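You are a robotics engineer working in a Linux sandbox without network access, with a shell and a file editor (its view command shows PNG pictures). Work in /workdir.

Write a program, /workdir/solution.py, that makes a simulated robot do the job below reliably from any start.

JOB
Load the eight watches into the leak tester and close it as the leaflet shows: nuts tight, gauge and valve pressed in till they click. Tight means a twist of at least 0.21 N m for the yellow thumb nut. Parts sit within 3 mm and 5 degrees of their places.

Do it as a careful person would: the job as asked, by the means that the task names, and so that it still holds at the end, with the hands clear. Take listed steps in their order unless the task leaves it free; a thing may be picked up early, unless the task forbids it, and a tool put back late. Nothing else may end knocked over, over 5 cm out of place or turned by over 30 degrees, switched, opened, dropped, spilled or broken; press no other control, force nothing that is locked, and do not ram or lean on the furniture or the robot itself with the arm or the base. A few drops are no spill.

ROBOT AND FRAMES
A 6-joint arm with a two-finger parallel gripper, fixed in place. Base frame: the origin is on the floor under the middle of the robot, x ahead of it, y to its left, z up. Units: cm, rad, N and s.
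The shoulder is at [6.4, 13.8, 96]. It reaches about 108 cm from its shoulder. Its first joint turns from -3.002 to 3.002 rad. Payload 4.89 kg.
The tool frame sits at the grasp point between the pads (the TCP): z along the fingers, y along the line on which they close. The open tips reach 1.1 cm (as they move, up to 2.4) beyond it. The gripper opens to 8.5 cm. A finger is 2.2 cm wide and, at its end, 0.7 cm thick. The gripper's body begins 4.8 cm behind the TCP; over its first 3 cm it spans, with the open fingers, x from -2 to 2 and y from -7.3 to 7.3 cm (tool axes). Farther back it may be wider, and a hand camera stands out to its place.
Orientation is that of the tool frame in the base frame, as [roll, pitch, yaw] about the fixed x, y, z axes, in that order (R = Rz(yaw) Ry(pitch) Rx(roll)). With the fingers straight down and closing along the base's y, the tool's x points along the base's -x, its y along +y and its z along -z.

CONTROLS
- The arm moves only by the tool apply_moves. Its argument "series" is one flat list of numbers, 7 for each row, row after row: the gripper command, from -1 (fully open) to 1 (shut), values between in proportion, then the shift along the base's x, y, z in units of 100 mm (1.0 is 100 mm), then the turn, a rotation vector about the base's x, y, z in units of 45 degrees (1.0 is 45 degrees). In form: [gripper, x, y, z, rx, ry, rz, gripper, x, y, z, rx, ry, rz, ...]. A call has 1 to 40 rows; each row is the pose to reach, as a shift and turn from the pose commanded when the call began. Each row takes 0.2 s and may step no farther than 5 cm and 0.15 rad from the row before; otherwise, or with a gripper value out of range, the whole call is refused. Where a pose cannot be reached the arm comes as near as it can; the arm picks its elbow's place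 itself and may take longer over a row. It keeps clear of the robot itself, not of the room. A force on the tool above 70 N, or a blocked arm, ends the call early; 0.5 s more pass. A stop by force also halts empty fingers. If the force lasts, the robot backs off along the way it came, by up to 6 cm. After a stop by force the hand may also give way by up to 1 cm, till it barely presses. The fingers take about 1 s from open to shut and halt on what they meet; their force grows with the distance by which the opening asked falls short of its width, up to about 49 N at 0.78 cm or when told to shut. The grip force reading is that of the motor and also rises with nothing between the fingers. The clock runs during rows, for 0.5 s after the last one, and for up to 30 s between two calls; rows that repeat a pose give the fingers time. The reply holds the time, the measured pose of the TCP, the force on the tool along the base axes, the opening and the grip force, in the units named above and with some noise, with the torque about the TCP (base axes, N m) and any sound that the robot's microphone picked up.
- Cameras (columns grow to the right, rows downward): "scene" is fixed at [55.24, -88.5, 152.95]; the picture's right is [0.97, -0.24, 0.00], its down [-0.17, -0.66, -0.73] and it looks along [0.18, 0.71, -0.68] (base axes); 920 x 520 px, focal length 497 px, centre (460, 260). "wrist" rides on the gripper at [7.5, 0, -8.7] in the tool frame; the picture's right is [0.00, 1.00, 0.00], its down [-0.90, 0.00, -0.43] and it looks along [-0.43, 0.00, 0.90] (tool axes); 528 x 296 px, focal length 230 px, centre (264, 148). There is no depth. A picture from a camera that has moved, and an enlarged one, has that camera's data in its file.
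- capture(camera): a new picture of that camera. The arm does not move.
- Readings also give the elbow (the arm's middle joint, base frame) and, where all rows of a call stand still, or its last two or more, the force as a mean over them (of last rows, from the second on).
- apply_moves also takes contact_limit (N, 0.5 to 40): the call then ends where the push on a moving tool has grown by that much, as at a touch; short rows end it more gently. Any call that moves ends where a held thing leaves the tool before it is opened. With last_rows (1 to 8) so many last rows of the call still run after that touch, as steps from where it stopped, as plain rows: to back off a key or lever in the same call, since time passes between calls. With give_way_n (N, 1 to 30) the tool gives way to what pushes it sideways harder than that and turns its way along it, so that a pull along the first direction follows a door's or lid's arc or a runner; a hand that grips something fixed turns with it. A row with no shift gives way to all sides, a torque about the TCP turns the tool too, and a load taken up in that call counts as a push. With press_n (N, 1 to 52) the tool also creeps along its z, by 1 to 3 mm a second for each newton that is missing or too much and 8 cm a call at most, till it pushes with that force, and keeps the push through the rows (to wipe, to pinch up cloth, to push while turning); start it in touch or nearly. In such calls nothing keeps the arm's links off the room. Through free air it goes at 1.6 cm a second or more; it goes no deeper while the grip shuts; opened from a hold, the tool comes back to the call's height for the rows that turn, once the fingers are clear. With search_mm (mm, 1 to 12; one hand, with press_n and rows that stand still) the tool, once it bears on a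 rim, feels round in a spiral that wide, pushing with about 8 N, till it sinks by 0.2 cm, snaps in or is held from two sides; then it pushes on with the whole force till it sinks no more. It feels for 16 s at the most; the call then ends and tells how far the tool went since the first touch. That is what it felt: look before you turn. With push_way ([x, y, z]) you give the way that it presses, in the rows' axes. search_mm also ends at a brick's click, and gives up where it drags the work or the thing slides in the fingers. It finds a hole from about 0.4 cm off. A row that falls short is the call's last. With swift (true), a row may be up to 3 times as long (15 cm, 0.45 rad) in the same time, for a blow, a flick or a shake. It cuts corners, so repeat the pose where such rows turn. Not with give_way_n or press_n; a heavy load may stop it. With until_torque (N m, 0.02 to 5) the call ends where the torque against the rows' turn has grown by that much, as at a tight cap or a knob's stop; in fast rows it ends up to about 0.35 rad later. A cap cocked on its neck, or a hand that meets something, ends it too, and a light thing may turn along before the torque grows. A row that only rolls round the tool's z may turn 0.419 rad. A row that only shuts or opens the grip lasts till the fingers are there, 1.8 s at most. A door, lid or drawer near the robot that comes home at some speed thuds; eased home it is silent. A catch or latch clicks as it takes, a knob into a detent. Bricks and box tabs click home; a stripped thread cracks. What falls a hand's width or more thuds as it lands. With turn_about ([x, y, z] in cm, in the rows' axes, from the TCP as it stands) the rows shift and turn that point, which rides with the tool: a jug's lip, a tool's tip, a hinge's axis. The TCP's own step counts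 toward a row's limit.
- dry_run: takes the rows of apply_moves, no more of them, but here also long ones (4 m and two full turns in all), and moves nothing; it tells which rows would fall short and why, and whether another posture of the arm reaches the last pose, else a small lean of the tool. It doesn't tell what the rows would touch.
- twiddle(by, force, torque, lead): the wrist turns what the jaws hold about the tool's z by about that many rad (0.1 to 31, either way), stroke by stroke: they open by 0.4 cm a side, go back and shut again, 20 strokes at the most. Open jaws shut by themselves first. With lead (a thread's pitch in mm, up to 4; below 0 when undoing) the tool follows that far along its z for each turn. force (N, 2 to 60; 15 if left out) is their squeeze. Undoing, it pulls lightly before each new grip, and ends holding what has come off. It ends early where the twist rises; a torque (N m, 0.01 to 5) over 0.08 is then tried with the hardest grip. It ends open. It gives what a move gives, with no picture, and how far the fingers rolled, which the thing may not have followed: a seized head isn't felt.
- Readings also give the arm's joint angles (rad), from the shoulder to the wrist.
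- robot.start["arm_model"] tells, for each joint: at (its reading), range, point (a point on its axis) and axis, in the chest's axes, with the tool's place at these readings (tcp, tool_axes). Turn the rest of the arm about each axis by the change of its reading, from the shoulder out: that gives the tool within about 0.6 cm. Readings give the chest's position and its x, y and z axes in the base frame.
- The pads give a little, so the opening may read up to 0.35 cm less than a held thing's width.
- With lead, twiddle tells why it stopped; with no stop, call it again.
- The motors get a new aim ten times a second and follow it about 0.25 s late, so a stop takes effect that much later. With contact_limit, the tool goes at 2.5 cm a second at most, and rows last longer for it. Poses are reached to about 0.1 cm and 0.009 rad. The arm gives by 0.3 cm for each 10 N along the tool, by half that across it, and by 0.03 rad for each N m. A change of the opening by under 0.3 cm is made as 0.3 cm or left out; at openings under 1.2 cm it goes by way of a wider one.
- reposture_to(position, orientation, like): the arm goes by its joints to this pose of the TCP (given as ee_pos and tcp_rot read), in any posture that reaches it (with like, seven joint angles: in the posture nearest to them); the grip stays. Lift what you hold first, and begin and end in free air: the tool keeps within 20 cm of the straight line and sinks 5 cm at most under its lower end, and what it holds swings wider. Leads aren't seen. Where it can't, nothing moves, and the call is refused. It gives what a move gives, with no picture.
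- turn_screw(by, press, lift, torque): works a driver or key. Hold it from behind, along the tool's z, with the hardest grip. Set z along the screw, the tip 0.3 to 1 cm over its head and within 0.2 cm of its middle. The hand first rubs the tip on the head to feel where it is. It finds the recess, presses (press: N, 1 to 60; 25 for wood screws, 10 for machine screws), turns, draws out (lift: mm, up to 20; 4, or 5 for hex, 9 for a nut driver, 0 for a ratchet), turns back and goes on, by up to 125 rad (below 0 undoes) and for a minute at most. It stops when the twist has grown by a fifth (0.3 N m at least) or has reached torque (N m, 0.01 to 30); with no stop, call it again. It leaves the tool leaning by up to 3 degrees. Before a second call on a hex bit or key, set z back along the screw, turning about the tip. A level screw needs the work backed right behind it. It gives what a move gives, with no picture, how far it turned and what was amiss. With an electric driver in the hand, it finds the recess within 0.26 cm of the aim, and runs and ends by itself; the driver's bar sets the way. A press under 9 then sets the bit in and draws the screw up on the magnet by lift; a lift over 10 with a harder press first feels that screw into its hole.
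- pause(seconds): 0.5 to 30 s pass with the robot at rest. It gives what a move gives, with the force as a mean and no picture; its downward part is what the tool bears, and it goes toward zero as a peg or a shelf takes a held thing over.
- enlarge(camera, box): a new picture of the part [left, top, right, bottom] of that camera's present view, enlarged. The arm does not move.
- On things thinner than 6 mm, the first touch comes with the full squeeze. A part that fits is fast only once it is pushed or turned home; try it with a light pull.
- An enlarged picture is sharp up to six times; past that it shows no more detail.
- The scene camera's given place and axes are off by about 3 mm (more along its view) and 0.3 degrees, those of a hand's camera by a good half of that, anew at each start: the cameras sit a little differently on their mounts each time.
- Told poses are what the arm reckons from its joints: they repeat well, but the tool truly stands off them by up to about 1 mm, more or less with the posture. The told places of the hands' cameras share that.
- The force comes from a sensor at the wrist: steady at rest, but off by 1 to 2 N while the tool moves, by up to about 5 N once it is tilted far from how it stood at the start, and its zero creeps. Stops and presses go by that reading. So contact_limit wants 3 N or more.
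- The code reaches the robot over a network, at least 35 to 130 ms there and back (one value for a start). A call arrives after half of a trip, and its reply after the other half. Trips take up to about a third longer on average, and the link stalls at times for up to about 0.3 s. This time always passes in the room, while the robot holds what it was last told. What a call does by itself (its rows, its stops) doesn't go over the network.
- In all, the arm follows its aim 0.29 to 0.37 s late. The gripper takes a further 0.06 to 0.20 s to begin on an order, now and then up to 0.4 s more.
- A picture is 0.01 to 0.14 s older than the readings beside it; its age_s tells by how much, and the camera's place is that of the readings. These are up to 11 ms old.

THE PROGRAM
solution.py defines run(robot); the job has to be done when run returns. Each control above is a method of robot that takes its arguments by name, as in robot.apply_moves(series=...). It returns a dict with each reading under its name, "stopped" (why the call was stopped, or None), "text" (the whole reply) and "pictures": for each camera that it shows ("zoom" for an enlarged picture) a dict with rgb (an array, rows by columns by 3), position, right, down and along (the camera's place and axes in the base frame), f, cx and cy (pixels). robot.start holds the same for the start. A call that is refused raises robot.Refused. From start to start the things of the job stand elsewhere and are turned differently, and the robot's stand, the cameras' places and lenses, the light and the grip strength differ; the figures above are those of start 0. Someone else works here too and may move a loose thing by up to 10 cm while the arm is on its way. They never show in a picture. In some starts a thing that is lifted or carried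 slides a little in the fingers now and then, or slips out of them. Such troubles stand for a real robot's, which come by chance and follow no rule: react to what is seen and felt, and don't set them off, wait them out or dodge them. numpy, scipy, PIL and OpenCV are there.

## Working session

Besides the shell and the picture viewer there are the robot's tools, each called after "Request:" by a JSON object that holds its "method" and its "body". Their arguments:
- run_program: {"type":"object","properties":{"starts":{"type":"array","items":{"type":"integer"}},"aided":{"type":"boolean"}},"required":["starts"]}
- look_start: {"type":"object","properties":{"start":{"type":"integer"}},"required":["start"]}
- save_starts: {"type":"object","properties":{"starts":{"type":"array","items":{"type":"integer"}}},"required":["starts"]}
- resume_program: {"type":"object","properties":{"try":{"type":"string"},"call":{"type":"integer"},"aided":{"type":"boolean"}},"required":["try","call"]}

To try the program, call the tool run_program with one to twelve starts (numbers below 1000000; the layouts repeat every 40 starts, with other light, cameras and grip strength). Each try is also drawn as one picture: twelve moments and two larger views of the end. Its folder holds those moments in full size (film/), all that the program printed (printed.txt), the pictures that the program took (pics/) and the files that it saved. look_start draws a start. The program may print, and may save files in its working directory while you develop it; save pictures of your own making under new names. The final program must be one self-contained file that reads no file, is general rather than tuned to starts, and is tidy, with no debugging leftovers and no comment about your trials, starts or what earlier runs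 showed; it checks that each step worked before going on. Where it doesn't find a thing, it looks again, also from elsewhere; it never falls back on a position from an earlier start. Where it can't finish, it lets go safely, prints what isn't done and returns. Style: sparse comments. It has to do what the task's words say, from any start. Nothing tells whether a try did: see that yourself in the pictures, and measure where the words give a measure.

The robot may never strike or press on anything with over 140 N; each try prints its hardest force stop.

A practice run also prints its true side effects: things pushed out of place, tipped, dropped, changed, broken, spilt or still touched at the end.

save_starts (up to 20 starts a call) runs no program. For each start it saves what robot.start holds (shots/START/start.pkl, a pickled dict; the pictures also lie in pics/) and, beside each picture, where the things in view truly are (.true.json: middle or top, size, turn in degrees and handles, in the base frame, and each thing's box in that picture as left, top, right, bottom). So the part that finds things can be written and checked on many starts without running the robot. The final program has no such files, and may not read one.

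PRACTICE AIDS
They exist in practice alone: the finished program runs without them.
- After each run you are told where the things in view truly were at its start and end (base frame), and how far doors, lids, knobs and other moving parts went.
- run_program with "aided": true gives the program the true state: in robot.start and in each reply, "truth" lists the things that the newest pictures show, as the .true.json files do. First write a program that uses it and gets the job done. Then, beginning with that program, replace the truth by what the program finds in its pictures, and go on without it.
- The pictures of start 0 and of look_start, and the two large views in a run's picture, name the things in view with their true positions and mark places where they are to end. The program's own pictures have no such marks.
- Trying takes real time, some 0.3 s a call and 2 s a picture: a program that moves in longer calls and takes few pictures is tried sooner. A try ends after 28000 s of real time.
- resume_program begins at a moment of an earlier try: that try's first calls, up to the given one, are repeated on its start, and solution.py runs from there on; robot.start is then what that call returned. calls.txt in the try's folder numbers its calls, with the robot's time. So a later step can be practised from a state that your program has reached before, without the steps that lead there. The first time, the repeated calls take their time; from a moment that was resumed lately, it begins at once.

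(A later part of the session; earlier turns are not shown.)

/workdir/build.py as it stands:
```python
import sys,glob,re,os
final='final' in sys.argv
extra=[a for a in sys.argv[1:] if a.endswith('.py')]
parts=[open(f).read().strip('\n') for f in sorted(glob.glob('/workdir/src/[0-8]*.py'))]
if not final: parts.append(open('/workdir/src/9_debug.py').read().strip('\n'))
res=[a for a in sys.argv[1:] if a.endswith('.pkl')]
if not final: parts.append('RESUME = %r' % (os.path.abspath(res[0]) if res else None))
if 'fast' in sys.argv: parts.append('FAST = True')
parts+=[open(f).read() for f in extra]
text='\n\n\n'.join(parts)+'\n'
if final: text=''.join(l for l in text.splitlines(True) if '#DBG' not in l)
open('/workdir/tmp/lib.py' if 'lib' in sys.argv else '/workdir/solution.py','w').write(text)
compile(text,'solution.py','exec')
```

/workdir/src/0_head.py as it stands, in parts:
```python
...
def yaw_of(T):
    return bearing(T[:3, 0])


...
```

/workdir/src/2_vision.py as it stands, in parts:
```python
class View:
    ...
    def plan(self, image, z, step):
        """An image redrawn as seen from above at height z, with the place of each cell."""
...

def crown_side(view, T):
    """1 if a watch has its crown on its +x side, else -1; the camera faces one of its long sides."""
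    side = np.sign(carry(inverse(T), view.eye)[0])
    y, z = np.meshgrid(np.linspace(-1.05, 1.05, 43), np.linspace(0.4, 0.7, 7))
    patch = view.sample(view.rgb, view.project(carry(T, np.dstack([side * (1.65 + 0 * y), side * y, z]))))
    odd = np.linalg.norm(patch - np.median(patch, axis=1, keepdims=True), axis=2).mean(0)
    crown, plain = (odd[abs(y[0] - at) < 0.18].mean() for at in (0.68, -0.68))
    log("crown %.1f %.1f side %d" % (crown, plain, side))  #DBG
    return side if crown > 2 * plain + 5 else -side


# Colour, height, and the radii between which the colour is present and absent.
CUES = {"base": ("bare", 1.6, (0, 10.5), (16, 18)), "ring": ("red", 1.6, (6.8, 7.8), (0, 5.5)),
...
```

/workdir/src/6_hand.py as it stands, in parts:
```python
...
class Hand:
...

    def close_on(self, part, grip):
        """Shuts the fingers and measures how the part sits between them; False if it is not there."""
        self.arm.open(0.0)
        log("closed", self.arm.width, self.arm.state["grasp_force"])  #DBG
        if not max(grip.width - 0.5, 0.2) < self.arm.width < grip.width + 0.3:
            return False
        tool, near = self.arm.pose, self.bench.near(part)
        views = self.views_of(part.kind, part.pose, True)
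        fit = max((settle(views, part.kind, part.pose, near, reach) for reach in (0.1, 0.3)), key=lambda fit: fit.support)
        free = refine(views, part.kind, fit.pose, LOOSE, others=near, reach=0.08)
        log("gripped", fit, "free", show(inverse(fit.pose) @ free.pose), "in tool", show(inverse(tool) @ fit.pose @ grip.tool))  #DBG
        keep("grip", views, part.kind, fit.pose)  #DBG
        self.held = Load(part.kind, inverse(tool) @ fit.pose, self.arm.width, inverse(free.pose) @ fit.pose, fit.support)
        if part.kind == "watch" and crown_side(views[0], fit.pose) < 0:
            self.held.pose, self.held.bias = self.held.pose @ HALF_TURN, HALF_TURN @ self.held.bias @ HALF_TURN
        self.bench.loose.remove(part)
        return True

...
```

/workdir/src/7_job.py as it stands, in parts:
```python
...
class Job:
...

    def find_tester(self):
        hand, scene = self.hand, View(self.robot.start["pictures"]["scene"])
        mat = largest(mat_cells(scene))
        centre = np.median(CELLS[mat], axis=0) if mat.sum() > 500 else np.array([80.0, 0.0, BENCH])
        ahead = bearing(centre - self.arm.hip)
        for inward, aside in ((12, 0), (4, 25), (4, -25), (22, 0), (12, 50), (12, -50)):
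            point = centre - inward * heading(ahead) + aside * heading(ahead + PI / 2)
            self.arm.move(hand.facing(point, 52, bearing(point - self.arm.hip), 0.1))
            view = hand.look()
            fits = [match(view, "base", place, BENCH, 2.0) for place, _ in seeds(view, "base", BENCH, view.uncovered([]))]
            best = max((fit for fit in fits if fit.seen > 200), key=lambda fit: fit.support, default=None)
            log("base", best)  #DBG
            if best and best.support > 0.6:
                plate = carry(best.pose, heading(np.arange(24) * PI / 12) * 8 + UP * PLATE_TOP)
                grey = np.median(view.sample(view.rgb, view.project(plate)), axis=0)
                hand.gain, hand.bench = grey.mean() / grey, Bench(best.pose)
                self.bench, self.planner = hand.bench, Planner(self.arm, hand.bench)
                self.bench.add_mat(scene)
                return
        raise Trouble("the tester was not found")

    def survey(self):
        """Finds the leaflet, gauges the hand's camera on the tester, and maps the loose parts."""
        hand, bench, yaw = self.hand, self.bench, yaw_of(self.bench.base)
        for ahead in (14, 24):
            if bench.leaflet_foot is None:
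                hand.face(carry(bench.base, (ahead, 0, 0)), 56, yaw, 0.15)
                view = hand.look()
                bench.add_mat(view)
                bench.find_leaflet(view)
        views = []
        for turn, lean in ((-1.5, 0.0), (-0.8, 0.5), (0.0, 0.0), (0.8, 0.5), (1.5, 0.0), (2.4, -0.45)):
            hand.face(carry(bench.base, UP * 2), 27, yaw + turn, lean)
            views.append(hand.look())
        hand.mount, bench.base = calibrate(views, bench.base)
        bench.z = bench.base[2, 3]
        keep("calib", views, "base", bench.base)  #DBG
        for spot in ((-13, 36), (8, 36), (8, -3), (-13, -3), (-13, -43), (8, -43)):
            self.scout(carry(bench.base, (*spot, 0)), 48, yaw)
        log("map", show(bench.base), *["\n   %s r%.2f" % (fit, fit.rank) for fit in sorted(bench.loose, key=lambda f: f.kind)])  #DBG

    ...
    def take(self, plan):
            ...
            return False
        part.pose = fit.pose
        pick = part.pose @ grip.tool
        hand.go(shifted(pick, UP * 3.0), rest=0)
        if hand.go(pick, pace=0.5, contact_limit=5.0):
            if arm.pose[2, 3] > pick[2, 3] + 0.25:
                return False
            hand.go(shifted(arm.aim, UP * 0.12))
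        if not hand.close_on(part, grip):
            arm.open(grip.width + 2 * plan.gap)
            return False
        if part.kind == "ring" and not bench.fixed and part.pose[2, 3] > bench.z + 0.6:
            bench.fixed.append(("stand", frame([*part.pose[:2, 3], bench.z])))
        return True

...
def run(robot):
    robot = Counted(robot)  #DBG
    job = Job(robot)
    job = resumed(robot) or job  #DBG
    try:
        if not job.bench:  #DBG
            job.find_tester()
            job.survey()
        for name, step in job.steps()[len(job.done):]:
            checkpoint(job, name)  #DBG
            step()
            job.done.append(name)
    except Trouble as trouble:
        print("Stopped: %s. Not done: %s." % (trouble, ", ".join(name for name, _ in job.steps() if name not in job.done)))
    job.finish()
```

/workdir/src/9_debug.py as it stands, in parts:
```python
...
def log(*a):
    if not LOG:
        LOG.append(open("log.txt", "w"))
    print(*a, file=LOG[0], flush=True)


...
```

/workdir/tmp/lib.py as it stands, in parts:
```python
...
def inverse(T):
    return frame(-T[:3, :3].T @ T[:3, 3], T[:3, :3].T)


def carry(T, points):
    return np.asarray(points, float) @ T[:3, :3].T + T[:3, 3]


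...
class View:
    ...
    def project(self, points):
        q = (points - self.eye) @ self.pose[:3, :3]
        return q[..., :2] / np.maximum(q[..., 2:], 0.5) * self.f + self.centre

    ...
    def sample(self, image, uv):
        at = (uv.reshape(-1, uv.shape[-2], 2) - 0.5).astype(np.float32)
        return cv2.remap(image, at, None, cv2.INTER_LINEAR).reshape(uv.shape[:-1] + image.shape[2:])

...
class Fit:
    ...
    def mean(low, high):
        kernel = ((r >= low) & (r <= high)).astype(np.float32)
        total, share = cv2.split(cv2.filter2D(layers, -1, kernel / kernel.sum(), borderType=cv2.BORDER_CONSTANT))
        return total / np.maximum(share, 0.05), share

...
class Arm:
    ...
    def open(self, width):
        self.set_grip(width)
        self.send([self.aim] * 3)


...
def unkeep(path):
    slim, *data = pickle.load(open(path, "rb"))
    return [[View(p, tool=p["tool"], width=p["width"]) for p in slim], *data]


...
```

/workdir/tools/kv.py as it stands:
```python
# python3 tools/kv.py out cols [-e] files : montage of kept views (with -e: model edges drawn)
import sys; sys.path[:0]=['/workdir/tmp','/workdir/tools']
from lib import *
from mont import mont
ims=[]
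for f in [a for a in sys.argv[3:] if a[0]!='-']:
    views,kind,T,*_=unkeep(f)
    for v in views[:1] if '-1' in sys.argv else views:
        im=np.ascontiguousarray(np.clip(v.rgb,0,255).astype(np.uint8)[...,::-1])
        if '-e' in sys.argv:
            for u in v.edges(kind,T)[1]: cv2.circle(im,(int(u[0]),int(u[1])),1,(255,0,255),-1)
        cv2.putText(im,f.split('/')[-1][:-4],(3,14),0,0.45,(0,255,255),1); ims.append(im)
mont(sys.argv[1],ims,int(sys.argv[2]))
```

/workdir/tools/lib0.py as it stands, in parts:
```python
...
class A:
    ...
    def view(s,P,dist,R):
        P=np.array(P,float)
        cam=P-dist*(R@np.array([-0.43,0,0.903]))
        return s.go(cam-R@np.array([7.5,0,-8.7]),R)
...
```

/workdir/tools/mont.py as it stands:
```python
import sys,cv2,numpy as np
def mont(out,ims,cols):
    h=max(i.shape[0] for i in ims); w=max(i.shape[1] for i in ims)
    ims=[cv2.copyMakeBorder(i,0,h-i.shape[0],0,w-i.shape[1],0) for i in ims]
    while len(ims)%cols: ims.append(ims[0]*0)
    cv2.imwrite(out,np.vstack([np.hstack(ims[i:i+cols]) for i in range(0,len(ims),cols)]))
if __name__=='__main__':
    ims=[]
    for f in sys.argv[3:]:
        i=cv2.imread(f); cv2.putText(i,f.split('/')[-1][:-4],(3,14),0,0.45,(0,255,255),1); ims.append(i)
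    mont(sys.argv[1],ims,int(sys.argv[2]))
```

```bash
cd /workdir && python3 build.py lib && cat > tmp/cr.py <<'E'
import sys,glob; sys.path[:0]=['/workdir/tmp','/workdir/tools']
from lib import *
from mont import mont
ims=[]
for f in sorted(glob.glob(sys.argv[1])):
    views,kind,T=unkeep(f); view=views[0]
    side = np.sign(carry(inverse(T), view.eye)[0])
    y, z = np.meshgrid(np.linspace(-2, 2, 320), np.linspace(1.3, -0.1, 112))
    patch = view.sample(view.rgb, view.project(carry(T, np.dstack([side * (1.65 + 0 * y), side * y, z]))))
    ims.append(np.ascontiguousarray(np.clip(patch,0,255).astype(np.uint8)[...,::-1]))
    y, z = np.meshgrid(np.linspace(-1.2, 1.2, 49), np.linspace(0.45, 0.75, 7))
    patch = view.sample(view.rgb, view.project(carry(T, np.dstack([side * (1.65 + 0 * y), side * y, z]))))
    def odd(at):
        mid,left,right=(patch[:,abs(y[0]-at-d)<w].mean(1) for d,w in ((0,0.11),(-0.38,0.08),(0.38,0.08)))
        return np.minimum(np.linalg.norm(mid-left,axis=1),np.linalg.norm(mid-right,axis=1)).mean()
    print(f[-24:], '%.1f %.1f'%(odd(0.7),odd(-0.7)))
mont('tmp/a.png',ims,3)
E
python3 tmp/cr.py 'runs/011_start0/k*_grip_watch.pkl'
```

```text
art0/k011_grip_watch.pkl 0.7 1.3
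art0/k015_grip_watch.pkl 3.0 2.2
art0/k019_grip_watch.pkl 48.9 5.8
art0/k023_grip_watch.pkl 1.8 1.7
art0/k035_grip_watch.pkl 70.7 1.4
art0/k039_grip_watch.pkl 79.3 1.2
art0/k043_grip_watch.pkl 66.7 1.1
art0/k047_grip_watch.pkl 1.5 9.9
art0/k050_grip_watch.pkl 89.4 2.0
```

View /workdir/tmp/a.png

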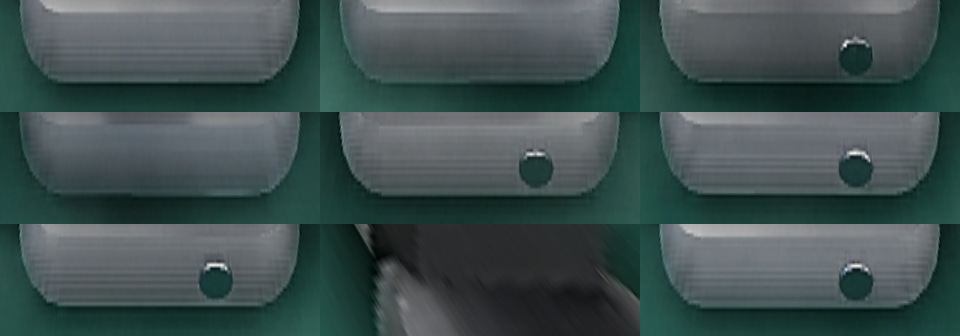

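```bash
cd /workdir && python3 - <<'E'
import re
p='src/2_vision.py'; s=open(p).read()
a=s.index('def crown_side'); b=s.index('# Colour, height, and the radii')
s=s[:a]+'''def crown_side(view, T):
    """1 if a watch has its crown on its +x side, else -1; the camera faces one of its long sides."""
    side = np.sign(carry(inverse(T), view.eye)[0])
    y, z = np.meshgrid(np.linspace(0.25, 1.15, 21), np.linspace(0.45, 0.75, 7))
    patch = view.sample(view.rgb, view.project(carry(T, np.dstack([side * (1.65 + 0 * y), side * y, z]))))
    flanks = np.stack([patch[:, :4].mean(1), patch[:, -4:].mean(1)])
    contrast = np.linalg.norm(patch[:, 8:13].mean(1) - flanks, axis=2).min(0).mean()
    log("crown %.1f side %d" % (contrast, side))  #DBG
    return side if contrast > 13 else -side


'''+s[b:]
open(p,'w').write(s)
p='src/6_hand.py'; s=open(p).read()
s=s.replace('''        if part.kind == "watch" and crown_side(views[0], fit.pose) < 0:
''','''        if part.kind == "watch" and final and crown_side(views[0], fit.pose) < 0:
''').replace("def close_on(self, part, grip):","def close_on(self, part, grip, final):")
open(p,'w').write(s)
p='src/7_job.py'; s=open(p).read()
s=s.replace("hand.close_on(part, grip)","hand.close_on(part, grip, plan.final)")
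s=s.replace('''        if not job.bench:  #DBG
            job.find_tester()
            job.survey()
''','''        job.find_tester()
        job.survey()
''')
s=s.replace('''    def find_tester(self):
''','''    def find_tester(self):
        if self.bench: return  #DBG
''').replace('''        hand, bench, yaw = self.hand, self.bench, yaw_of(self.bench.base)
''','''        if self.bench.loose or self.done: return  #DBG
        hand, bench, yaw = self.hand, self.bench, yaw_of(self.bench.base)
''')
open(p,'w').write(s)
E
python3 build.py fast
```

```text
(no output)
```

Request:
{"method": "run_program", "body": {"starts": [1,2,3,4]}}

```text
start 1: the program crashed; ended at 638 s after 381 calls; force stops 0; side effects: lk watch is still touched; picture: runs/014_start1/film.png
truly, at the start (base frame, cm): red sealing ring middle [91.2, 28.4, 75.5], turned 10.0 degrees; clear pressure barrel middle [98.4, 8.4, 77.5], turned -96.0 degrees; blue pressure lid middle [94.8, -52.0, 75.7], turned -83.0 degrees; carousel disc middle [70.6, 28.4, 74.8], turned 8.0 degrees; orange spacer middle [82.6, 4.5, 74.6], turned -83.0 degrees; sealed grey watch middle [72.7, -29.8, 74.5], turned -94.0 degrees; sealed grey watch middle [68.3, -39.1, 74.5], turned -115.0 degrees; sealed grey watch middle [65.0, -56.8, 74.5], turned 76.0 degrees; sealed grey watch middle [66.5, -47.5, 74.5], turned 91.0 degrees; carousel disc middle [71.2, 9.0, 74.8], turned 158.0 degrees; orange spacer middle [68.8, -6.4, 74.6], turned 84.0 degrees; sealed grey watch middle [77.2, -57.1, 74.5], turned 155.0 degrees; sealed grey watch middle [74.4, -36.6, 74.5], turned -88.0 degrees; sealed grey watch middle [75.9, -68.8, 74.5], turned -70.0 degrees; sealed grey watch middle [77.4,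 -49.9, 74.5], turned -71.0 degrees; yellow thumb nut middle [75.8, -42.9, 74.9], turned -61.0 degrees
truly, at the end (base frame, cm): clear pressure barrel middle [98.4, 8.4, 77.5], turned -96.0 degrees; blue pressure lid middle [94.8, -52.0, 75.7], turned -83.0 degrees; sealed grey watch middle [86.0, -17.4, 80.5], turned -91.0 degrees; sealed grey watch middle [81.5, 39.9, 74.8], turned 30.0 degrees; carousel disc middle [86.0, -13.6, 80.4], turned 180.0 degrees; orange spacer middle [68.8, -6.4, 74.6], turned 84.0 degrees; sealed grey watch middle [90.0, -13.6, 80.5], turned -1.0 degrees; yellow thumb nut middle [90.7, -30.6, 74.9], turned -59.0 degrees; pressure gauge middle [79.6, -37.6, 75.5], turned 173.0 degrees; red relief valve middle [88.2, -29.2, 74.9], turned 122.0 degrees; seal rest middle [91.2, 28.4, 74.6], turned 10.0 degrees
Stopped: there was no room to set the watch down. Not done: upper watches, upper spacer, barrel, lid, nuts, valve, gauge.
Traceback (most recent call last):
  File "solution.py", line 1707, in run
    job.finish()
    ~~~~~~~~~~^^
  File "solution.py", line 1689, in finish
    self.lay_down()
    ~~~~~~~~~~~~~^^
  File "solution.py", line 1540, in lay_down
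    raise Trouble("there was no room to set the %s down" % kind)
<run_path>.Trouble: there was no room to set the watch down

start 2: the program ran to its end; ended at 697 s after 414 calls; force stops 0; side effects: none; picture: runs/014_start2/film.png
truly, at the start (base frame, cm): red sealing ring middle [76.9, 48.9, 75.5], turned -4.0 degrees; clear pressure barrel middle [81.0, 28.2, 77.5], turned 169.0 degrees; blue pressure lid middle [80.1, -23.0, 75.7], turned -104.0 degrees; carousel disc middle [58.9, 52.2, 74.8], turned 164.0 degrees; orange spacer middle [57.5, 11.2, 74.6], turned -33.0 degrees; sealed grey watch middle [58.1, -10.6, 74.5], turned -132.0 degrees; sealed grey watch middle [55.0, -17.1, 74.5], turned -22.0 degrees; sealed grey watch middle [53.7, -27.9, 74.5], turned -12.0 degrees; sealed grey watch middle [80.6, -39.8, 74.5], turned 136.0 degrees; carousel disc middle [58.6, 28.8, 74.8], turned -140.0 degrees; orange spacer middle [50.1, 9.4, 74.6], turned 110.0 degrees; sealed grey watch middle [61.0, -16.4, 74.5], turned 89.0 degrees; sealed grey watch middle [54.1, -43.5, 74.5], turned -166.0 degrees; sealed grey watch middle [62.5, -23.5, 74.5], turned -89.0 degrees; sealed grey watch middle [61.6, -35.2, 74.5], turned -111.0 degrees; yellow thumb nut middle [49.4, -17.5, 74.9], turned 3.0 degrees
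truly, at the end (base frame, cm): red sealing ring middle [70.9, 6.5, 75.8], turned -34.0 degrees; clear pressure barrel middle [71.0, 6.5, 79.6], turned 156.0 degrees; blue pressure lid middle [72.6, 6.5, 84.3], turned -90.0 degrees; carousel disc middle [71.1, 6.6, 80.4], turned 90.0 degrees; sealed grey watch middle [71.0, 10.5, 77.8], turned 90.0 degrees; carousel disc middle [71.0, 6.5, 77.6], turned 180.0 degrees; sealed grey watch middle [67.2, 6.6, 80.5], turned -180.0 degrees; sealed grey watch middle [67.1, 6.5, 77.7], turned 180.0 degrees; yellow thumb nut middle [66.4, 14.5, 85.6], turned 76.0 degrees; yellow thumb nut middle [66.4, -1.5, 85.6], turned 102.0 degrees; yellow thumb nut middle [80.2, 6.5, 85.6], turned 0.0 degrees; pressure gauge middle [71.0, 6.5, 86.9], turned 135.0 degrees; red relief valve middle [61.2, -2.0, 77.9], turned 175.0 degrees; fitting holder middle [52.5, 0.5, 74.9], turned -90.0 degrees; leaflet middle [102.5, 12.8, 87.3], turned -87.0 degrees

start 3: the program ran to its end; ended at 672 s after 405 calls; force stops 0; side effects: none; picture: runs/014_start3/film.png
truly, at the start (base frame, cm): red sealing ring middle [80.1, 22.8, 75.5], turned -15.0 degrees; clear pressure barrel middle [82.8, -0.1, 77.5], turned -67.0 degrees; blue pressure lid middle [76.7, -45.1, 75.7], turned 117.0 degrees; carousel disc middle [61.0, 28.6, 74.8], turned 91.0 degrees; orange spacer middle [49.6, -15.5, 74.6], turned -10.0 degrees; sealed grey watch middle [53.6, -35.4, 74.5], turned -23.0 degrees; sealed grey watch middle [57.6, -62.1, 74.5], turned 119.0 degrees; sealed grey watch middle [76.9, -69.9, 74.5], turned -2.0 degrees; sealed grey watch middle [51.3, -68.9, 74.5], turned 48.0 degrees; carousel disc middle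 [54.9, 7.3, 74.8], turned -105.0 degrees; orange spacer middle [56.5, -16.2, 74.6], turned -71.0 degrees; sealed grey watch middle [49.0, -48.1, 74.5], turned 157.0 degrees; sealed grey watch middle [49.2, -6.9, 74.5], turned -16.0 degrees; sealed grey watch middle [60.2, -42.5, 74.5], turned -170.0 degrees; sealed grey watch middle [59.7, -52.0, 74.5], turned -117.0 degrees; yellow thumb nut middle [50.1, -63.1, 74.9], turned 178.0 degrees
truly, at the end (base frame, cm): red sealing ring middle [71.0, -18.4, 75.8], turned -44.0 degrees; clear pressure barrel middle [71.0, -18.5, 79.6], turned -81.0 degrees; blue pressure lid middle [70.2, -19.9, 84.3], turned 150.0 degrees; carousel disc middle [71.0, -18.6, 77.6], turned 90.0 degrees; carousel disc middle [71.1, -18.5, 80.4], turned -90.0 degrees; yellow thumb nut middle [66.4, -26.5, 85.6], turned -154.0 degrees; yellow thumb nut middle [66.4, -10.5, 85.6], turned 155.0 degrees; yellow thumb nut middle [80.2, -18.5, 85.6], turned -153.0 degrees; pressure gauge middle [71.0, -18.5, 86.9], turned 117.0 degrees; red relief valve middle [61.2, -27.0, 77.9], turned -160.0 degrees; fitting holder middle [52.5, -24.5, 74.9], turned -90.0 degrees; leaflet middle [105.0, -20.2, 87.3], turned -87.0 degrees

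start 4: the program ran to its end; ended at 713 s after 412 calls; force stops 0; side effects: none; picture: runs/014_start4/film.png
truly, at the start (base frame, cm): red sealing ring middle [84.6, 39.5, 75.5], turned 24.0 degrees; clear pressure barrel middle [78.6, 19.5, 77.5], turned -1.0 degrees; blue pressure lid middle [82.8, -26.3, 75.7], turned -106.0 degrees; carousel disc middle [63.5, 40.4, 74.8], turned -92.0 degrees; orange spacer middle [61.8, 4.6, 74.6], turned -45.0 degrees; sealed grey watch middle [58.4, -39.4, 74.5], turned 113.0 degrees; sealed grey watch middle [70.8, -45.9, 74.5], turned 83.0 degrees; sealed grey watch middle [58.0, -29.9, 74.5], turned -96.0 degrees; sealed grey watch middle [67.5, -55.9, 74.5], turned 75.0 degrees; carousel disc middle [60.4, 17.9, 74.8], turned -132.0 degrees; orange spacer middle [55.2, 3.2, 74.6], turned -28.0 degrees; sealed grey watch middle [66.3, -19.0, 74.5], turned -104.0 degrees; sealed grey watch middle [87.1, -45.3, 74.5], turned -144.0 degrees; sealed grey watch middle [67.1, -30.2, 74.5], turned -86.0 degrees; sealed grey watch middle [67.4, -36.1, 74.5], turned -117.0 degrees; yellow thumb nut middle [57.4, -49.0, 74.9], turned -167.0 degrees
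truly, at the end (base frame, cm): red sealing ring middle [76.1, -3.4, 75.8], turned -22.0 degrees; clear pressure barrel middle [76.0, -3.5, 79.6], turned -30.0 degrees; blue pressure lid middle [77.6, -3.5, 84.3], turned -90.0 degrees; carousel disc middle [76.1, -3.5, 77.6], turned -90.0 degrees; carousel disc middle [76.0, -3.5, 80.4], turned 180.0 degrees; yellow thumb nut middle [71.4, -11.5, 85.6], turned -130.0 degrees; yellow thumb nut middle [85.2, -3.5, 85.6], turned 0.0 degrees; yellow thumb nut middle [71.4, 4.5, 85.6], turned 154.0 degrees; pressure gauge middle [76.0, -3.5, 86.9], turned -40.0 degrees; red relief valve middle [66.2, -12.0, 77.9], turned -122.0 degrees; fitting holder middle [57.5, -9.5, 74.9], turned -90.0 degrees; leaflet middle [108.1, 0.0, 87.3], turned -87.0 degrees
```

```bash
cd /workdir && grep -v "^  move" runs/014_start1/log.txt | cut -c1-200 | tail -n +28
```

```text
===== ring call 29 time 49.4 cpu 7

plan ring[91.16 28.39 75.34 y0.0 t0.1] s0.84 c1.00 n198 final tool [89.27 35.42 77.86 y-165.0 t179.9] cost 0.40 0.8 goal [85.99 -13.52 75.58 y-30.1 t0.0]
close ring[91.21 28.37 75.32 y0.0 t0.1] s0.92 c1.00 n153 planned [91.16 28.39 75.34 y0.0 t0.1]
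closed 0.92 46.3
gripped ring[91.07 28.35 75.29 y-0.0 t0.3] s0.91 c0.95 n108 free [0.00 -0.00 -0.00 y0.0 t0.0] in tool [0.15 0.06 0.04 y-0.2 t0.3]
in hand ring[86.03 -13.57 77.77 y-30.0 t0.3] s0.71 c0.89 n107 same 0.78 of 0.91 change [-0.01 0.00 -0.02 y-0.0 t0.2] 
lowered [0.03 -0.00 1.10 y0.0 t0.1] [0.1, -0.1, 0.7]
placed ring[86.11 -13.50 75.52 y-30.1 t0.5] s0.89 c1.00 n107 [0.10 0.08 -0.06 y0.0 t0.5]

===== lower disc call 45 time 79.1 cpu 8

plan disc[70.62 28.35 73.98 y7.4 t0.0] s1.00 c1.00 n200 final tool [70.62 28.35 77.23 y-172.6 t180.0] cost 0.42 0.8 goal [85.99 -13.52 76.78 y-0.1 t0.0]
close disc[70.64 28.36 74.00 y7.5 t0.0] s0.96 c1.00 n251 planned [70.62 28.35 73.98 y7.4 t0.0]
closed 2.4 46.5
gripped disc[70.59 28.42 74.00 y7.4 t0.0] s0.95 c1.00 n192 free [-0.00 0.00 0.00 y0.0 t0.0] in tool [0.03 0.01 0.03 y0.3 t0.2]
in hand disc[85.97 -13.55 83.08 y0.0 t0.1] s0.92 c1.00 n198 same 0.92 of 0.95 change [0.00 -0.00 -0.01 y-0.0 t0.1] 
lowered [-0.02 0.03 0.03 y0.1 t0.1] [-0.4, -0.5, 0.2]
placed disc[85.96 -13.51 76.82 y0.1 t0.1] s0.94 c1.00 n240 [-0.03 0.01 0.05 y0.1 t0.1]

===== lower watches call 65 time 107.9 cpu 9

plan watch[77.14 -57.19 73.98 y154.9 t0.0] s1.00 c1.00 n104 final tool [77.14 -57.19 76.76 y154.9 t180.0] cost 0.47 0.8 goal [85.96 -9.61 77.20 y90.1 t0.1]
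close watch[77.16 -57.15 73.99 y155.0 t0.0] s0.89 c1.00 n104 planned [77.14 -57.19 73.98 y154.9 t0.0]
closed 3.87 47.0
gripped watch[77.14 -57.15 74.00 y155.1 t0.1] s0.93 c1.00 n94 free [0.00 0.00 0.00 y-0.1 t0.3] in tool [0.00 0.01 -0.02 y-0.0 t0.1]
crown 79.8 side 1
in hand watch[85.92 -9.59 78.51 y90.0 t0.2] s0.88 c1.00 n94 same 0.89 of 0.93 change [-0.00 -0.00 -0.01 y0.0 t0.1] 
lowered [0.02 -0.04 -0.00 y0.1 t0.1] [-0.2, -0.1, 0.5]
placed watch[85.99 -9.63 77.17 y90.1 t0.1] s0.83 c1.00 n104 [-0.02 -0.03 -0.02 y0.0 t0.1]

plan watch[77.40 -49.93 73.98 y108.6 t0.0] s0.99 c1.00 n104 final tool [77.40 -49.93 76.76 y108.6 t180.0] cost 0.50 0.8 goal [85.97 -17.41 77.20 y-89.9 t0.1]
close watch[77.39 -49.93 74.00 y109.1 t0.1] s0.87 c1.00 n104 planned [77.40 -49.93 73.98 y108.6 t0.0]
closed 3.87 46.9
gripped watch[77.35 -49.93 73.99 y108.8 t0.1] s0.89 c1.00 n94 free [-0.00 0.00 -0.00 y-0.1 t0.1] in tool [0.05 0.01 0.07 y0.1 t0.4]
crown 5.9 side 1
SLIPPED watch [82.57 -30.15 87.24 y-82.6 t0.5] time: 153.5
ee_pos: [82.58, -30.18, 90.1]
tcp_rot: [-3.136, 0.014, 1.702]
force: [-0.2, -0.6, -0.1]
moment: [0.08, -0.04, 0.01]
grip_width: 0.0
grasp_force: 24.3
joint angles: [-0.534, 0.887, 0.0, 0.906, 1.798, 1.585, 0.904]
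elbow: [34.71, -16.19, 122.9]
joints allow a turn about the tool's z of: [2.094, -3.84]
chest position: [0.01, -0.0, 96.01]
chest axes: [[1.0, -0.0003, 0.0], [0.0003, 1.0, 0.0001], [0.0, -0.0001, 1.0]]
heard: thud
stopped in row 10: the held thing left the tool; the commanded pose is now the measured one

plan watch[66.48 -47.52 73.98 y90.3 t0.0] s0.98 c1.00 n104 final tool [66.48 -47.52 76.77 y90.3 t180.0] cost 0.51 0.8 goal [85.97 -17.41 77.20 y-89.9 t0.1]
close watch[66.48 -47.55 73.99 y90.7 t0.1] s0.93 c1.00 n104 planned [66.48 -47.52 73.98 y90.3 t0.0]
closed 3.87 47.3
gripped watch[66.53 -47.54 73.99 y90.4 t0.1] s0.97 c1.00 n95 free [-0.00 0.00 -0.00 y-0.0 t0.1] in tool [0.02 0.01 0.01 y0.2 t0.2]
crown 73.9 side 1
SLIPPED watch [83.16 -21.92 87.29 y-116.5 t0.1] time: 180.9
ee_pos: [83.17, -21.9, 90.09]
tcp_rot: [-3.136, 0.0, -2.03]
force: [-0.3, -0.1, 0.0]
moment: [0.02, -0.05, 0.0]
grip_width: 0.0
grasp_force: 33.3
joint angles: [-0.443, 0.826, 0.0, 1.019, 1.85, 1.573, -1.557]
elbow: [34.5, -12.8, 124.8]
joints allow a turn about the tool's z of: [4.538, -1.396]
chest position: [0.01, 0.01, 96.01]
chest axes: [[1.0, 0.0, 0.0], [0.0, 1.0, 0.0], [0.0, 0.0, 1.0]]
heard: thud
stopped in row 7: the held thing left the tool; the commanded pose is now the measured one
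forget valve[85.74 -31.32 74.58 y103.4 t81.9] s0.75 c0.93 n121
forget gauge[80.01 -36.26 73.97 y-0.2 t0.0] s0.72 c1.00 n124

plan watch[68.34 -39.09 73.98 y65.2 t0.0] s0.95 c1.00 n104 final tool [68.34 -39.09 76.77 y-114.8 t180.0] cost 0.54 0.8 goal [85.97 -17.41 77.20 y-89.9 t0.1]
close watch[68.32 -39.09 73.99 y65.3 t0.1] s0.85 c1.00 n104 planned [68.34 -39.09 73.98 y65.2 t0.0]
closed 3.87 47.0
gripped watch[68.26 -39.05 73.99 y64.8 t0.0] s0.96 c1.00 n98 free [-0.01 0.00 0.01 y0.0 t0.2] in tool [0.01 0.01 0.02 y0.2 t0.1]
crown 47.5 side -1
in hand watch[86.01 -17.39 78.51 y-89.9 t0.2] s0.85 c1.00 n97 same 0.85 of 0.96 change [-0.02 0.01 -0.02 y-0.1 t0.4] 
lowered [-0.02 0.02 0.01 y0.1 t0.3] [-0.3, -0.8, 0.7]
placed watch[86.01 -17.39 77.20 y-89.8 t0.3] s0.82 c1.00 n104 [-0.03 0.04 0.00 y0.1 t0.3]

plan watch[72.71 -29.85 73.98 y85.4 t0.0] s0.87 c1.00 n104 final tool [72.71 -29.85 76.76 y-94.6 t180.0] cost 0.63 0.8 goal [89.87 -13.51 77.20 y0.1 t0.1]
close watch[72.72 -29.71 73.98 y74.7 t0.0] s0.00 c0.00 n0 planned [72.71 -29.85 73.98 y85.4 t0.0]
forget watch[72.71 -29.85 73.98 y85.4 t0.0] s0.87 c1.00 n104

plan watch[65.01 -56.82 73.98 y75.4 t0.0] s0.84 c1.00 n104 final tool [65.01 -56.82 76.77 y-104.6 t180.0] cost 0.64 0.8 goal [89.87 -13.51 77.20 y0.1 t0.1]
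close watch[65.03 -56.78 73.99 y75.7 t0.1] s0.85 c1.00 n104 planned [65.01 -56.82 73.98 y75.4 t0.0]
closed 3.87 45.1
gripped watch[65.07 -56.81 73.99 y75.1 t0.1] s0.92 c1.00 n98 free [0.00 0.00 -0.00 y0.0 t0.1] in tool [0.02 0.00 -0.00 y0.5 t0.2]
crown 2.2 side -1
in hand watch[89.93 -13.53 78.47 y0.6 t0.3] s0.95 c1.00 n98 same 0.93 of 0.92 change [-0.01 0.00 0.01 y0.3 t0.2] 
lowered [0.04 0.04 -0.01 y0.2 t0.1] [0.3, 0.0, 1.2]
placed watch[89.89 -13.52 77.18 y0.3 t0.5] s0.88 c1.00 n104 [0.02 -0.01 -0.02 y0.2 t0.4]

plan watch[93.86 -33.06 73.98 y83.3 t0.0] s1.00 c1.00 n76 RELAY tool [93.71 -33.04 76.60 y173.3 t171.4] cost 0.90 0.8 goal [74.00 -52.00 73.98 y83.3 t0.0]
close watch[93.90 -33.03 73.99 y83.3 t0.0] s0.89 c1.00 n104 planned [93.86 -33.06 73.98 y83.3 t0.0]
closed 3.28 46.5
gripped watch[93.89 -33.01 74.01 y83.0 t0.2] s0.86 c1.00 n101 free [-0.00 0.00 0.01 y-0.0 t0.1] in tool [0.05 0.02 0.05 y0.2 t0.4]
in hand watch[74.04 -51.99 76.44 y83.3 t0.2] s0.93 c1.00 n103 same 0.93 of 0.86 change [-0.00 0.01 0.01 y0.1 t0.2] 
lowered [-0.02 -0.06 0.01 y-0.2 t0.3] [-0.4, 0.1, 0.5]

plan watch[74.00 -52.00 73.98 y83.3 t0.0] s0.00 c0.00 n0 final tool [74.00 -52.00 76.76 y83.3 t180.0] cost 0.65 0.8 goal [82.07 -13.52 77.19 y-179.9 t0.1]
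close watch[74.04 -52.06 74.00 y83.2 t0.1] s0.89 c1.00 n104 planned [74.00 -52.00 73.98 y83.3 t0.0]
closed 3.87 44.9
gripped watch[74.06 -52.00 74.00 y83.1 t0.1] s0.87 c1.00 n94 free [-0.00 0.00 -0.00 y-0.1 t0.1] in tool [0.00 0.01 0.02 y0.1 t0.1]
crown 1.8 side 1
in hand watch[82.09 -13.51 78.50 y-179.9 t0.3] s0.85 c1.00 n94 same 0.86 of 0.87 change [-0.01 0.00 0.01 y0.1 t0.2] 
lowered [0.09 0.03 0.00 y-0.0 t0.2] [0.4, 0.1, 0.3]
placed watch[82.05 -13.53 77.22 y-179.9 t0.1] s0.94 c1.00 n104 [0.02 0.01 0.03 y0.1 t0.1]

===== lower spacer call 178 time 306.6 cpu 20

plan spacer[82.62 4.54 73.97 y-0.0 t0.0] s0.98 c1.00 n85 final tool [82.62 4.54 76.62 y180.0 t180.0] cost 0.41 0.8 goal [85.99 -13.52 78.38 y-15.1 t0.0]
close spacer[82.63 4.54 73.97 y0.3 t0.1] s1.00 c1.00 n84 planned [82.62 4.54 73.97 y-0.0 t0.0]
closed 2.35 46.5
gripped spacer[82.62 4.55 73.98 y-0.0 t0.1] s0.98 c1.00 n66 free [-0.00 0.00 0.01 y-0.0 t0.1] in tool [-0.02 0.01 0.00 y0.6 t0.2]
in hand spacer[85.97 -13.55 83.05 y-15.0 t0.2] s0.95 c1.00 n66 same 0.95 of 0.98 change [0.00 0.00 -0.01 y0.0 t0.1] 
lowered [-0.01 0.02 -0.05 y0.1 t0.1] [0.4, -0.1, 0.5]
placed spacer[85.97 -13.53 78.36 y-15.1 t0.8] s0.96 c0.99 n57 [-0.02 -0.02 -0.02 y0.0 t0.8]

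===== upper disc call 195 time 337.2 cpu 21

plan disc[71.19 8.96 73.99 y68.4 t0.1] s0.99 c1.00 n200 final tool [71.18 8.97 77.24 y158.4 t179.9] cost 0.43 0.8 goal [85.99 -13.52 79.58 y89.9 t0.0]
close disc[71.19 9.01 74.01 y68.3 t0.0] s0.97 c1.00 n254 planned [71.19 8.96 73.99 y68.4 t0.1]
closed 2.4 46.5
gripped disc[71.18 9.02 74.00 y68.3 t0.0] s0.94 c1.00 n199 free [0.00 -0.00 -0.00 y0.0 t0.0] in tool [0.04 0.01 0.07 y-0.1 t0.3]
in hand disc[85.98 -13.50 83.09 y89.9 t0.2] s0.90 c1.00 n199 same 0.91 of 0.94 change [0.00 -0.01 -0.01 y0.0 t0.1] 
lowered [0.04 -0.03 0.01 y-0.0 t0.2] [0.3, -0.6, 0.7]
placed disc[86.04 -13.51 79.57 y89.9 t0.1] s0.96 c1.00 n242 [0.01 -0.05 -0.00 y-0.0 t0.1]

===== upper watches call 215 time 363.0 cpu 22

plan watch[75.91 -68.81 73.98 y110.2 t0.0] s0.99 c1.00 n104 RELAY tool [75.76 -68.41 76.65 y110.2 t154.2] cost 1.11 0.8 goal [68.00 -58.00 73.98 y110.2 t0.0]
close watch[75.92 -68.82 74.01 y110.0 t0.2] s0.90 c1.00 n104 planned [75.91 -68.81 73.98 y110.2 t0.0]
closed 3.87 45.0
gripped watch[75.96 -68.82 74.00 y110.1 t0.2] s0.87 c1.00 n94 free [-0.00 0.00 -0.00 y-0.0 t0.0] in tool [0.00 0.02 0.03 y-0.0 t0.2]
in hand watch[68.04 -58.04 76.28 y109.9 t0.8] s0.91 c1.00 n98 same 0.11 of 0.87 change [-0.00 -0.00 -0.20 y-0.2 t0.6] SLID
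lowered [-0.06 -0.03 0.02 y0.2 t0.2] [-0.6, 0.2, 2.0]

plan watch[68.00 -58.00 73.98 y110.2 t0.0] s0.00 c0.00 n0 final tool [68.00 -58.00 76.76 y110.2 t180.0] cost 0.43 0.8 goal [82.14 -13.51 79.98 y179.9 t0.1]
close watch[68.00 -58.03 74.00 y110.5 t0.1] s0.88 c1.00 n104 planned [68.00 -58.00 73.98 y110.2 t0.0]
closed 3.87 46.6
gripped watch[68.05 -58.03 74.00 y110.6 t0.1] s0.91 c1.00 n94 free [0.00 -0.00 0.00 y0.1 t0.1] in tool [-0.01 0.01 0.03 y0.1 t0.2]
crown 2.4 side 1
in hand watch[89.94 -13.52 81.29 y-0.3 t0.3] s0.94 c1.00 n96 same 0.93 of 0.91 change [-0.01 0.00 0.01 y-0.1 t0.0] 
lowered [0.02 0.01 -0.10 y-0.1 t0.3] [0.2, -0.3, 0.5]
placed watch[89.90 -13.54 79.94 y-0.2 t0.6] s0.87 c1.00 n104 [-0.03 -0.02 -0.03 y-0.1 t0.6]

plan watch[74.36 -36.61 73.98 y91.7 t0.0] s0.88 c1.00 n104 RELAY tool [74.36 -36.61 76.46 y-178.3 t180.0] cost 0.51 0.8 goal [68.00 -34.00 73.98 y91.7 t0.0]
close watch[74.41 -36.60 74.00 y92.0 t0.1] s0.77 c1.00 n104 planned [74.36 -36.61 73.98 y91.7 t0.0]
closed 3.28 46.5
gripped watch[74.39 -36.59 74.00 y91.8 t0.1] s0.95 c1.00 n97 free [0.00 0.01 0.01 y0.0 t0.3] in tool [0.00 0.02 -0.00 y0.2 t0.2]
in hand watch[68.02 -38.06 76.11 y91.9 t0.3] s0.88 c1.00 n102 same 0.13 of 0.95 change [0.00 -0.01 -0.37 y0.1 t0.1] SLID
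lowered [0.02 -0.00 0.02 y0.1 t0.0] [0.5, -0.4, 0.4]

plan watch[65.95 -29.17 73.98 y97.8 t0.0] s0.94 c1.00 n104 final tool [65.95 -29.17 76.77 y97.8 t180.0] cost 0.45 0.8 goal [82.14 -13.51 79.98 y179.9 t0.1]
close watch[65.95 -29.20 73.99 y97.9 t0.0] s0.89 c1.00 n104 planned [65.95 -29.17 73.98 y97.8 t0.0]
closed 3.87 45.3
gripped watch[65.93 -29.20 74.00 y97.8 t0.2] s0.95 c1.00 n94 free [-0.01 -0.00 -0.01 y0.1 t0.2] in tool [-0.00 0.01 0.01 y0.0 t0.2]
crown 10.0 side 1
in hand watch[86.00 -17.37 81.29 y-90.1 t0.1] s0.94 c1.00 n95 same 0.95 of 0.95 change [-0.00 -0.00 0.01 y-0.2 t0.1] 
lowered [-0.06 0.02 -0.11 y0.1 t0.1] [0.3, -0.5, 0.9]
placed watch[86.04 -17.35 79.95 y-90.3 t2.0] s0.93 c1.00 n104 [-0.06 0.01 -0.03 y-0.2 t2.0]

plan watch[67.99 -37.97 73.98 y91.2 t0.0] s0.00 c0.00 n0 final tool [67.99 -37.97 76.76 y91.2 t180.0] cost 0.58 0.8 goal [82.14 -13.51 79.98 y179.9 t0.1]
close watch[68.02 -38.04 74.00 y92.0 t0.1] s0.92 c1.00 n104 planned [67.99 -37.97 73.98 y91.2 t0.0]
closed 3.87 46.5
gripped watch[68.00 -38.01 73.99 y91.9 t0.1] s0.94 c1.00 n94 free [-0.00 0.00 -0.01 y-0.0 t0.1] in tool [0.04 0.01 0.02 y0.1 t0.1]
crown 4.2 side 1
in hand watch[86.00 -9.63 81.30 y89.9 t0.2] s0.89 c1.00 n94 same 0.88 of 0.94 change [0.00 -0.00 -0.01 y0.0 t0.0] 
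lowered [-0.02 -0.05 -0.05 y-0.1 t0.1] [0.4, -0.5, 1.4]
placed watch[86.10 -9.67 79.99 y90.1 t0.4] s0.88 c1.00 n104 [-0.05 -0.06 0.02 y0.1 t0.3]

plan watch[87.40 -33.70 73.98 y109.7 t0.0] s0.58 c1.00 n102 RELAY tool [86.32 -34.08 76.44 y19.7 t128.4] cost 2.94 0.8 goal [72.00 -32.00 73.98 y109.7 t0.0]
examine watch[87.45 -33.75 73.97 y110.2 t0.0] s0.74 c1.00 n104 watch[87.45 -33.75 73.97 y110.3 t0.0] s0.73 c1.00 n104
close watch[87.39 -33.68 73.98 y109.7 t0.0] s0.67 c1.00 n104 planned [87.40 -33.70 73.98 y109.7 t0.0]
closed 3.28 46.8
gripped watch[87.41 -33.65 73.98 y110.3 t0.1] s0.70 c1.00 n94 free [-0.01 -0.07 -0.10 y-0.5 t3.7] in tool [-0.03 0.02 -0.01 y-0.4 t0.6]
in hand watch[72.04 -32.05 76.50 y109.3 t7.1] s0.71 c1.00 n95 same 0.66 of 0.70 change [0.00 0.02 0.10 y0.3 t3.2] SLID
lowered [-0.01 -0.01 0.20 y-0.3 t0.1] [-1.1, 1.6, -0.7]

plan watch[72.00 -32.00 73.98 y109.7 t0.0] s0.00 c0.00 n0 final tool [72.00 -32.00 76.76 y109.7 t180.0] cost 0.57 0.8 goal [82.14 -13.51 79.98 y179.9 t0.1]
close watch[72.04 -31.99 73.97 y108.7 t0.2] s0.67 c1.00 n104 planned [72.00 -32.00 73.98 y109.7 t0.0]
closed 3.87 47.1
gripped watch[72.01 -31.94 73.99 y108.4 t0.1] s0.64 c1.00 n94 free [-0.01 0.00 -0.00 y-0.1 t0.4] in tool [0.05 0.02 -0.02 y0.2 t0.3]
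crown 1.8 side 1
in hand watch[82.48 -13.54 81.70 y179.9 t1.0] s0.57 c1.00 n94 same 0.50 of 0.64 change [-0.36 0.07 0.43 y-0.1 t1.1] SLID
in hand watch[81.97 -13.45 81.30 y178.5 t19.5] s0.70 c1.00 n94 same 0.55 of 0.64 change [0.18 -0.06 0.05 y-1.4 t19.0] SLID
in hand watch[70.07 -32.00 76.59 y178.8 t2.1] s0.61 c1.00 n94 same 0.53 of 0.64 change [-0.06 -0.01 0.13 y0.3 t2.4] SLID
lowered [-0.00 -0.03 1.19 y0.1 t0.2] [-0.6, -0.1, 1.4]
in hand watch[68.13 -48.08 76.34 y179.8 t6.6] s0.66 c1.00 n95 same 0.62 of 0.64 change [-0.14 0.06 -0.11 y1.1 t6.9] SLID
lowered [0.05 -0.01 0.81 y-0.0 t0.1] [-0.3, -0.2, 0.8]
in hand watch[66.03 -60.03 76.48 y178.8 t0.5] s0.74 c1.00 n95 same 0.66 of 0.64 change [-0.02 -0.00 0.03 y0.2 t0.7] 
lowered [-0.04 0.05 0.79 y0.0 t0.0] [-0.2, -0.1, 0.8]
in hand watch[78.02 -30.01 76.23 y178.7 t0.4] s0.72 c1.00 n94 same 0.34 of 0.64 change [0.01 0.00 -0.24 y0.0 t0.2] SLID
lowered [-0.01 -0.00 0.79 y0.0 t0.1] [-0.1, -0.3, 0.6]
in hand watch[84.02 8.06 76.56 y-151.0 t0.2] s0.64 c1.00 n95 same 0.65 of 0.64 change [-0.02 -0.01 0.03 y0.1 t0.5] 
lowered [-0.02 -0.01 0.81 y0.1 t0.1] [0.0, -0.2, 0.4]
in hand watch[75.97 21.99 76.46 y-151.0 t0.3] s0.67 c1.00 n95 same 0.67 of 0.64 change [-0.02 -0.01 0.04 y0.2 t0.6] 
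lowered [0.04 -0.01 0.80 y-0.0 t0.1] [0.3, -0.2, 0.4]
in hand watch[75.99 34.01 76.47 y-151.0 t0.3] s0.73 c1.00 n95 same 0.69 of 0.64 change [-0.01 -0.01 0.03 y0.2 t0.5] 
lowered [0.00 0.01 0.79 y0.1 t0.1] [0.0, -0.6, 0.9]
in hand watch[82.05 40.06 76.48 y-150.9 t0.4] s0.65 c1.00 n95 same 0.62 of 0.64 change [-0.01 -0.01 0.02 y0.4 t0.5] 
lowered [0.01 -0.02 0.79 y-0.0 t0.1] [0.1, -0.1, 0.4]
```

```bash
cd /workdir && for s in 2 3 4; do echo "#### $s"; grep -v "^  move" runs/014_start$s/log.txt | grep -E "SL|STUCK|FELT|SETB|SEARCH|RELAY|forget|not as|examine|crown" | cut -c1-170; done; cat runs/014_start2/printed.txt; python3 tools/kv.py tmp/a.png 3 -1 $(ls runs/014_start1/k*.pkl | tail -22 | head -9)
```

```text
#### 2
forget block[72.89 49.06 74.02 y-93.3 t0.0] s0.65 c1.00 n49
crown 51.7 side 1
crown 4.8 side 1
in hand watch[70.91 2.64 78.33 y-90.1 t0.3] s0.97 c1.00 n94 same 0.31 of 0.95 change [-0.00 0.00 -0.20 y0.0 t0.2] SLID
crown 30.8 side -1
crown 39.8 side -1
crown 0.8 side -1
crown 1.5 side 1
crown 46.8 side 1
crown 2.4 side 1
crown 49.3 side -1
in hand barrel[71.51 6.41 86.63 y-15.2 t4.2] s0.75 c1.00 n55 same 0.62 of 0.92 change [0.52 0.02 0.54 y-0.6 t4.3] SLID
FELT 0.8057138269398791 [0.48 0.21 0.81 y1.0 t3.9]
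STUCK barrel 0.8057138269398791
in hand barrel[70.75 6.94 85.55 y-61.3 t4.1] s0.78 c1.00 n64 same 0.71 of 0.92 change [-0.52 0.05 -0.53 y-1.5 t4.2] SLID
examine valve[63.34 -9.72 74.61 y-40.6 t82.9] s0.85 c0.82 n122 valve[63.34 -9.72 74.60 y-41.0 t82.9] s0.84 c0.82 n122
examine gauge[50.44 -6.33 74.34 y-98.2 t47.7] s0.91 c1.00 n124 gauge[50.44 -6.33 74.31 y-98.1 t47.7] s0.92 c1.00 n124
in hand gauge[70.92 6.53 86.36 y0.1 t0.5] s0.93 c1.00 n111 same 0.20 of 0.92 change [0.00 0.02 -0.50 y-0.0 t0.4] SLID
#### 3
in hand ring[70.95 -18.61 77.71 y-29.8 t0.6] s0.75 c0.84 n108 same 0.70 of 0.86 change [-0.01 -0.05 -0.10 y0.0 t0.7] SLID
crown 38.9 side -1
crown 130.6 side 1
crown 41.7 side -1
crown 4.6 side 1
forget spacer[49.61 -15.56 73.99 y0.0 t0.0] s0.91 c1.00 n70
crown 1.9 side 1
crown 129.8 side 1
crown 42.4 side 1
plan watch[76.90 -69.93 73.99 y-1.5 t0.0] s1.00 c1.00 n104 RELAY tool [76.30 -69.92 76.63 y178.5 t145.6] cost 1.44 0.8 goal [66.00 -58.00 73.99 y-1.5 t0.0]
crown 1.8 side -1
examine valve[53.92 -48.33 74.62 y63.3 t82.5] s0.87 c0.85 n122 valve[53.92 -48.33 74.62 y63.0 t82.6] s0.87 c0.85 n122
examine gauge[68.24 -1.50 73.98 y-0.3 t0.0] s0.89 c1.00 n119 gauge[68.24 -1.50 73.98 y-0.0 t0.1] s0.92 c1.00 n119
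#### 4
in hand ring[76.06 -3.67 77.80 y-45.1 t1.0] s0.79 c0.84 n107 same 0.73 of 0.89 change [0.03 -0.02 -0.11 y0.0 t0.9] SLID
crown 5.0 side 1
crown 72.2 side 1
crown 30.0 side -1
crown 2.8 side 1
crown 87.5 side 1
crown 4.6 side -1
crown 1.2 side 1
plan watch[87.07 -45.42 74.04 y35.4 t0.1] s0.85 c1.00 n104 RELAY tool [86.96 -45.50 76.60 y-144.6 t171.4] cost 0.55 0.8 goal [74.00 -52.00 74.04 y35.4 t0.0]
crown 2.2 side 1
examine valve[67.24 -25.80 74.78 y146.4 t82.7] s0.85 c0.82 n110 valve[67.24 -25.80 74.78 y147.0 t82.7] s0.86 c0.82 n110
examine gauge[57.48 -20.33 74.04 y0.1 t0.0] s0.77 c1.00 n119 gauge[57.47 -20.33 74.04 y0.0 t0.0] s0.76 c1.00 n119
```

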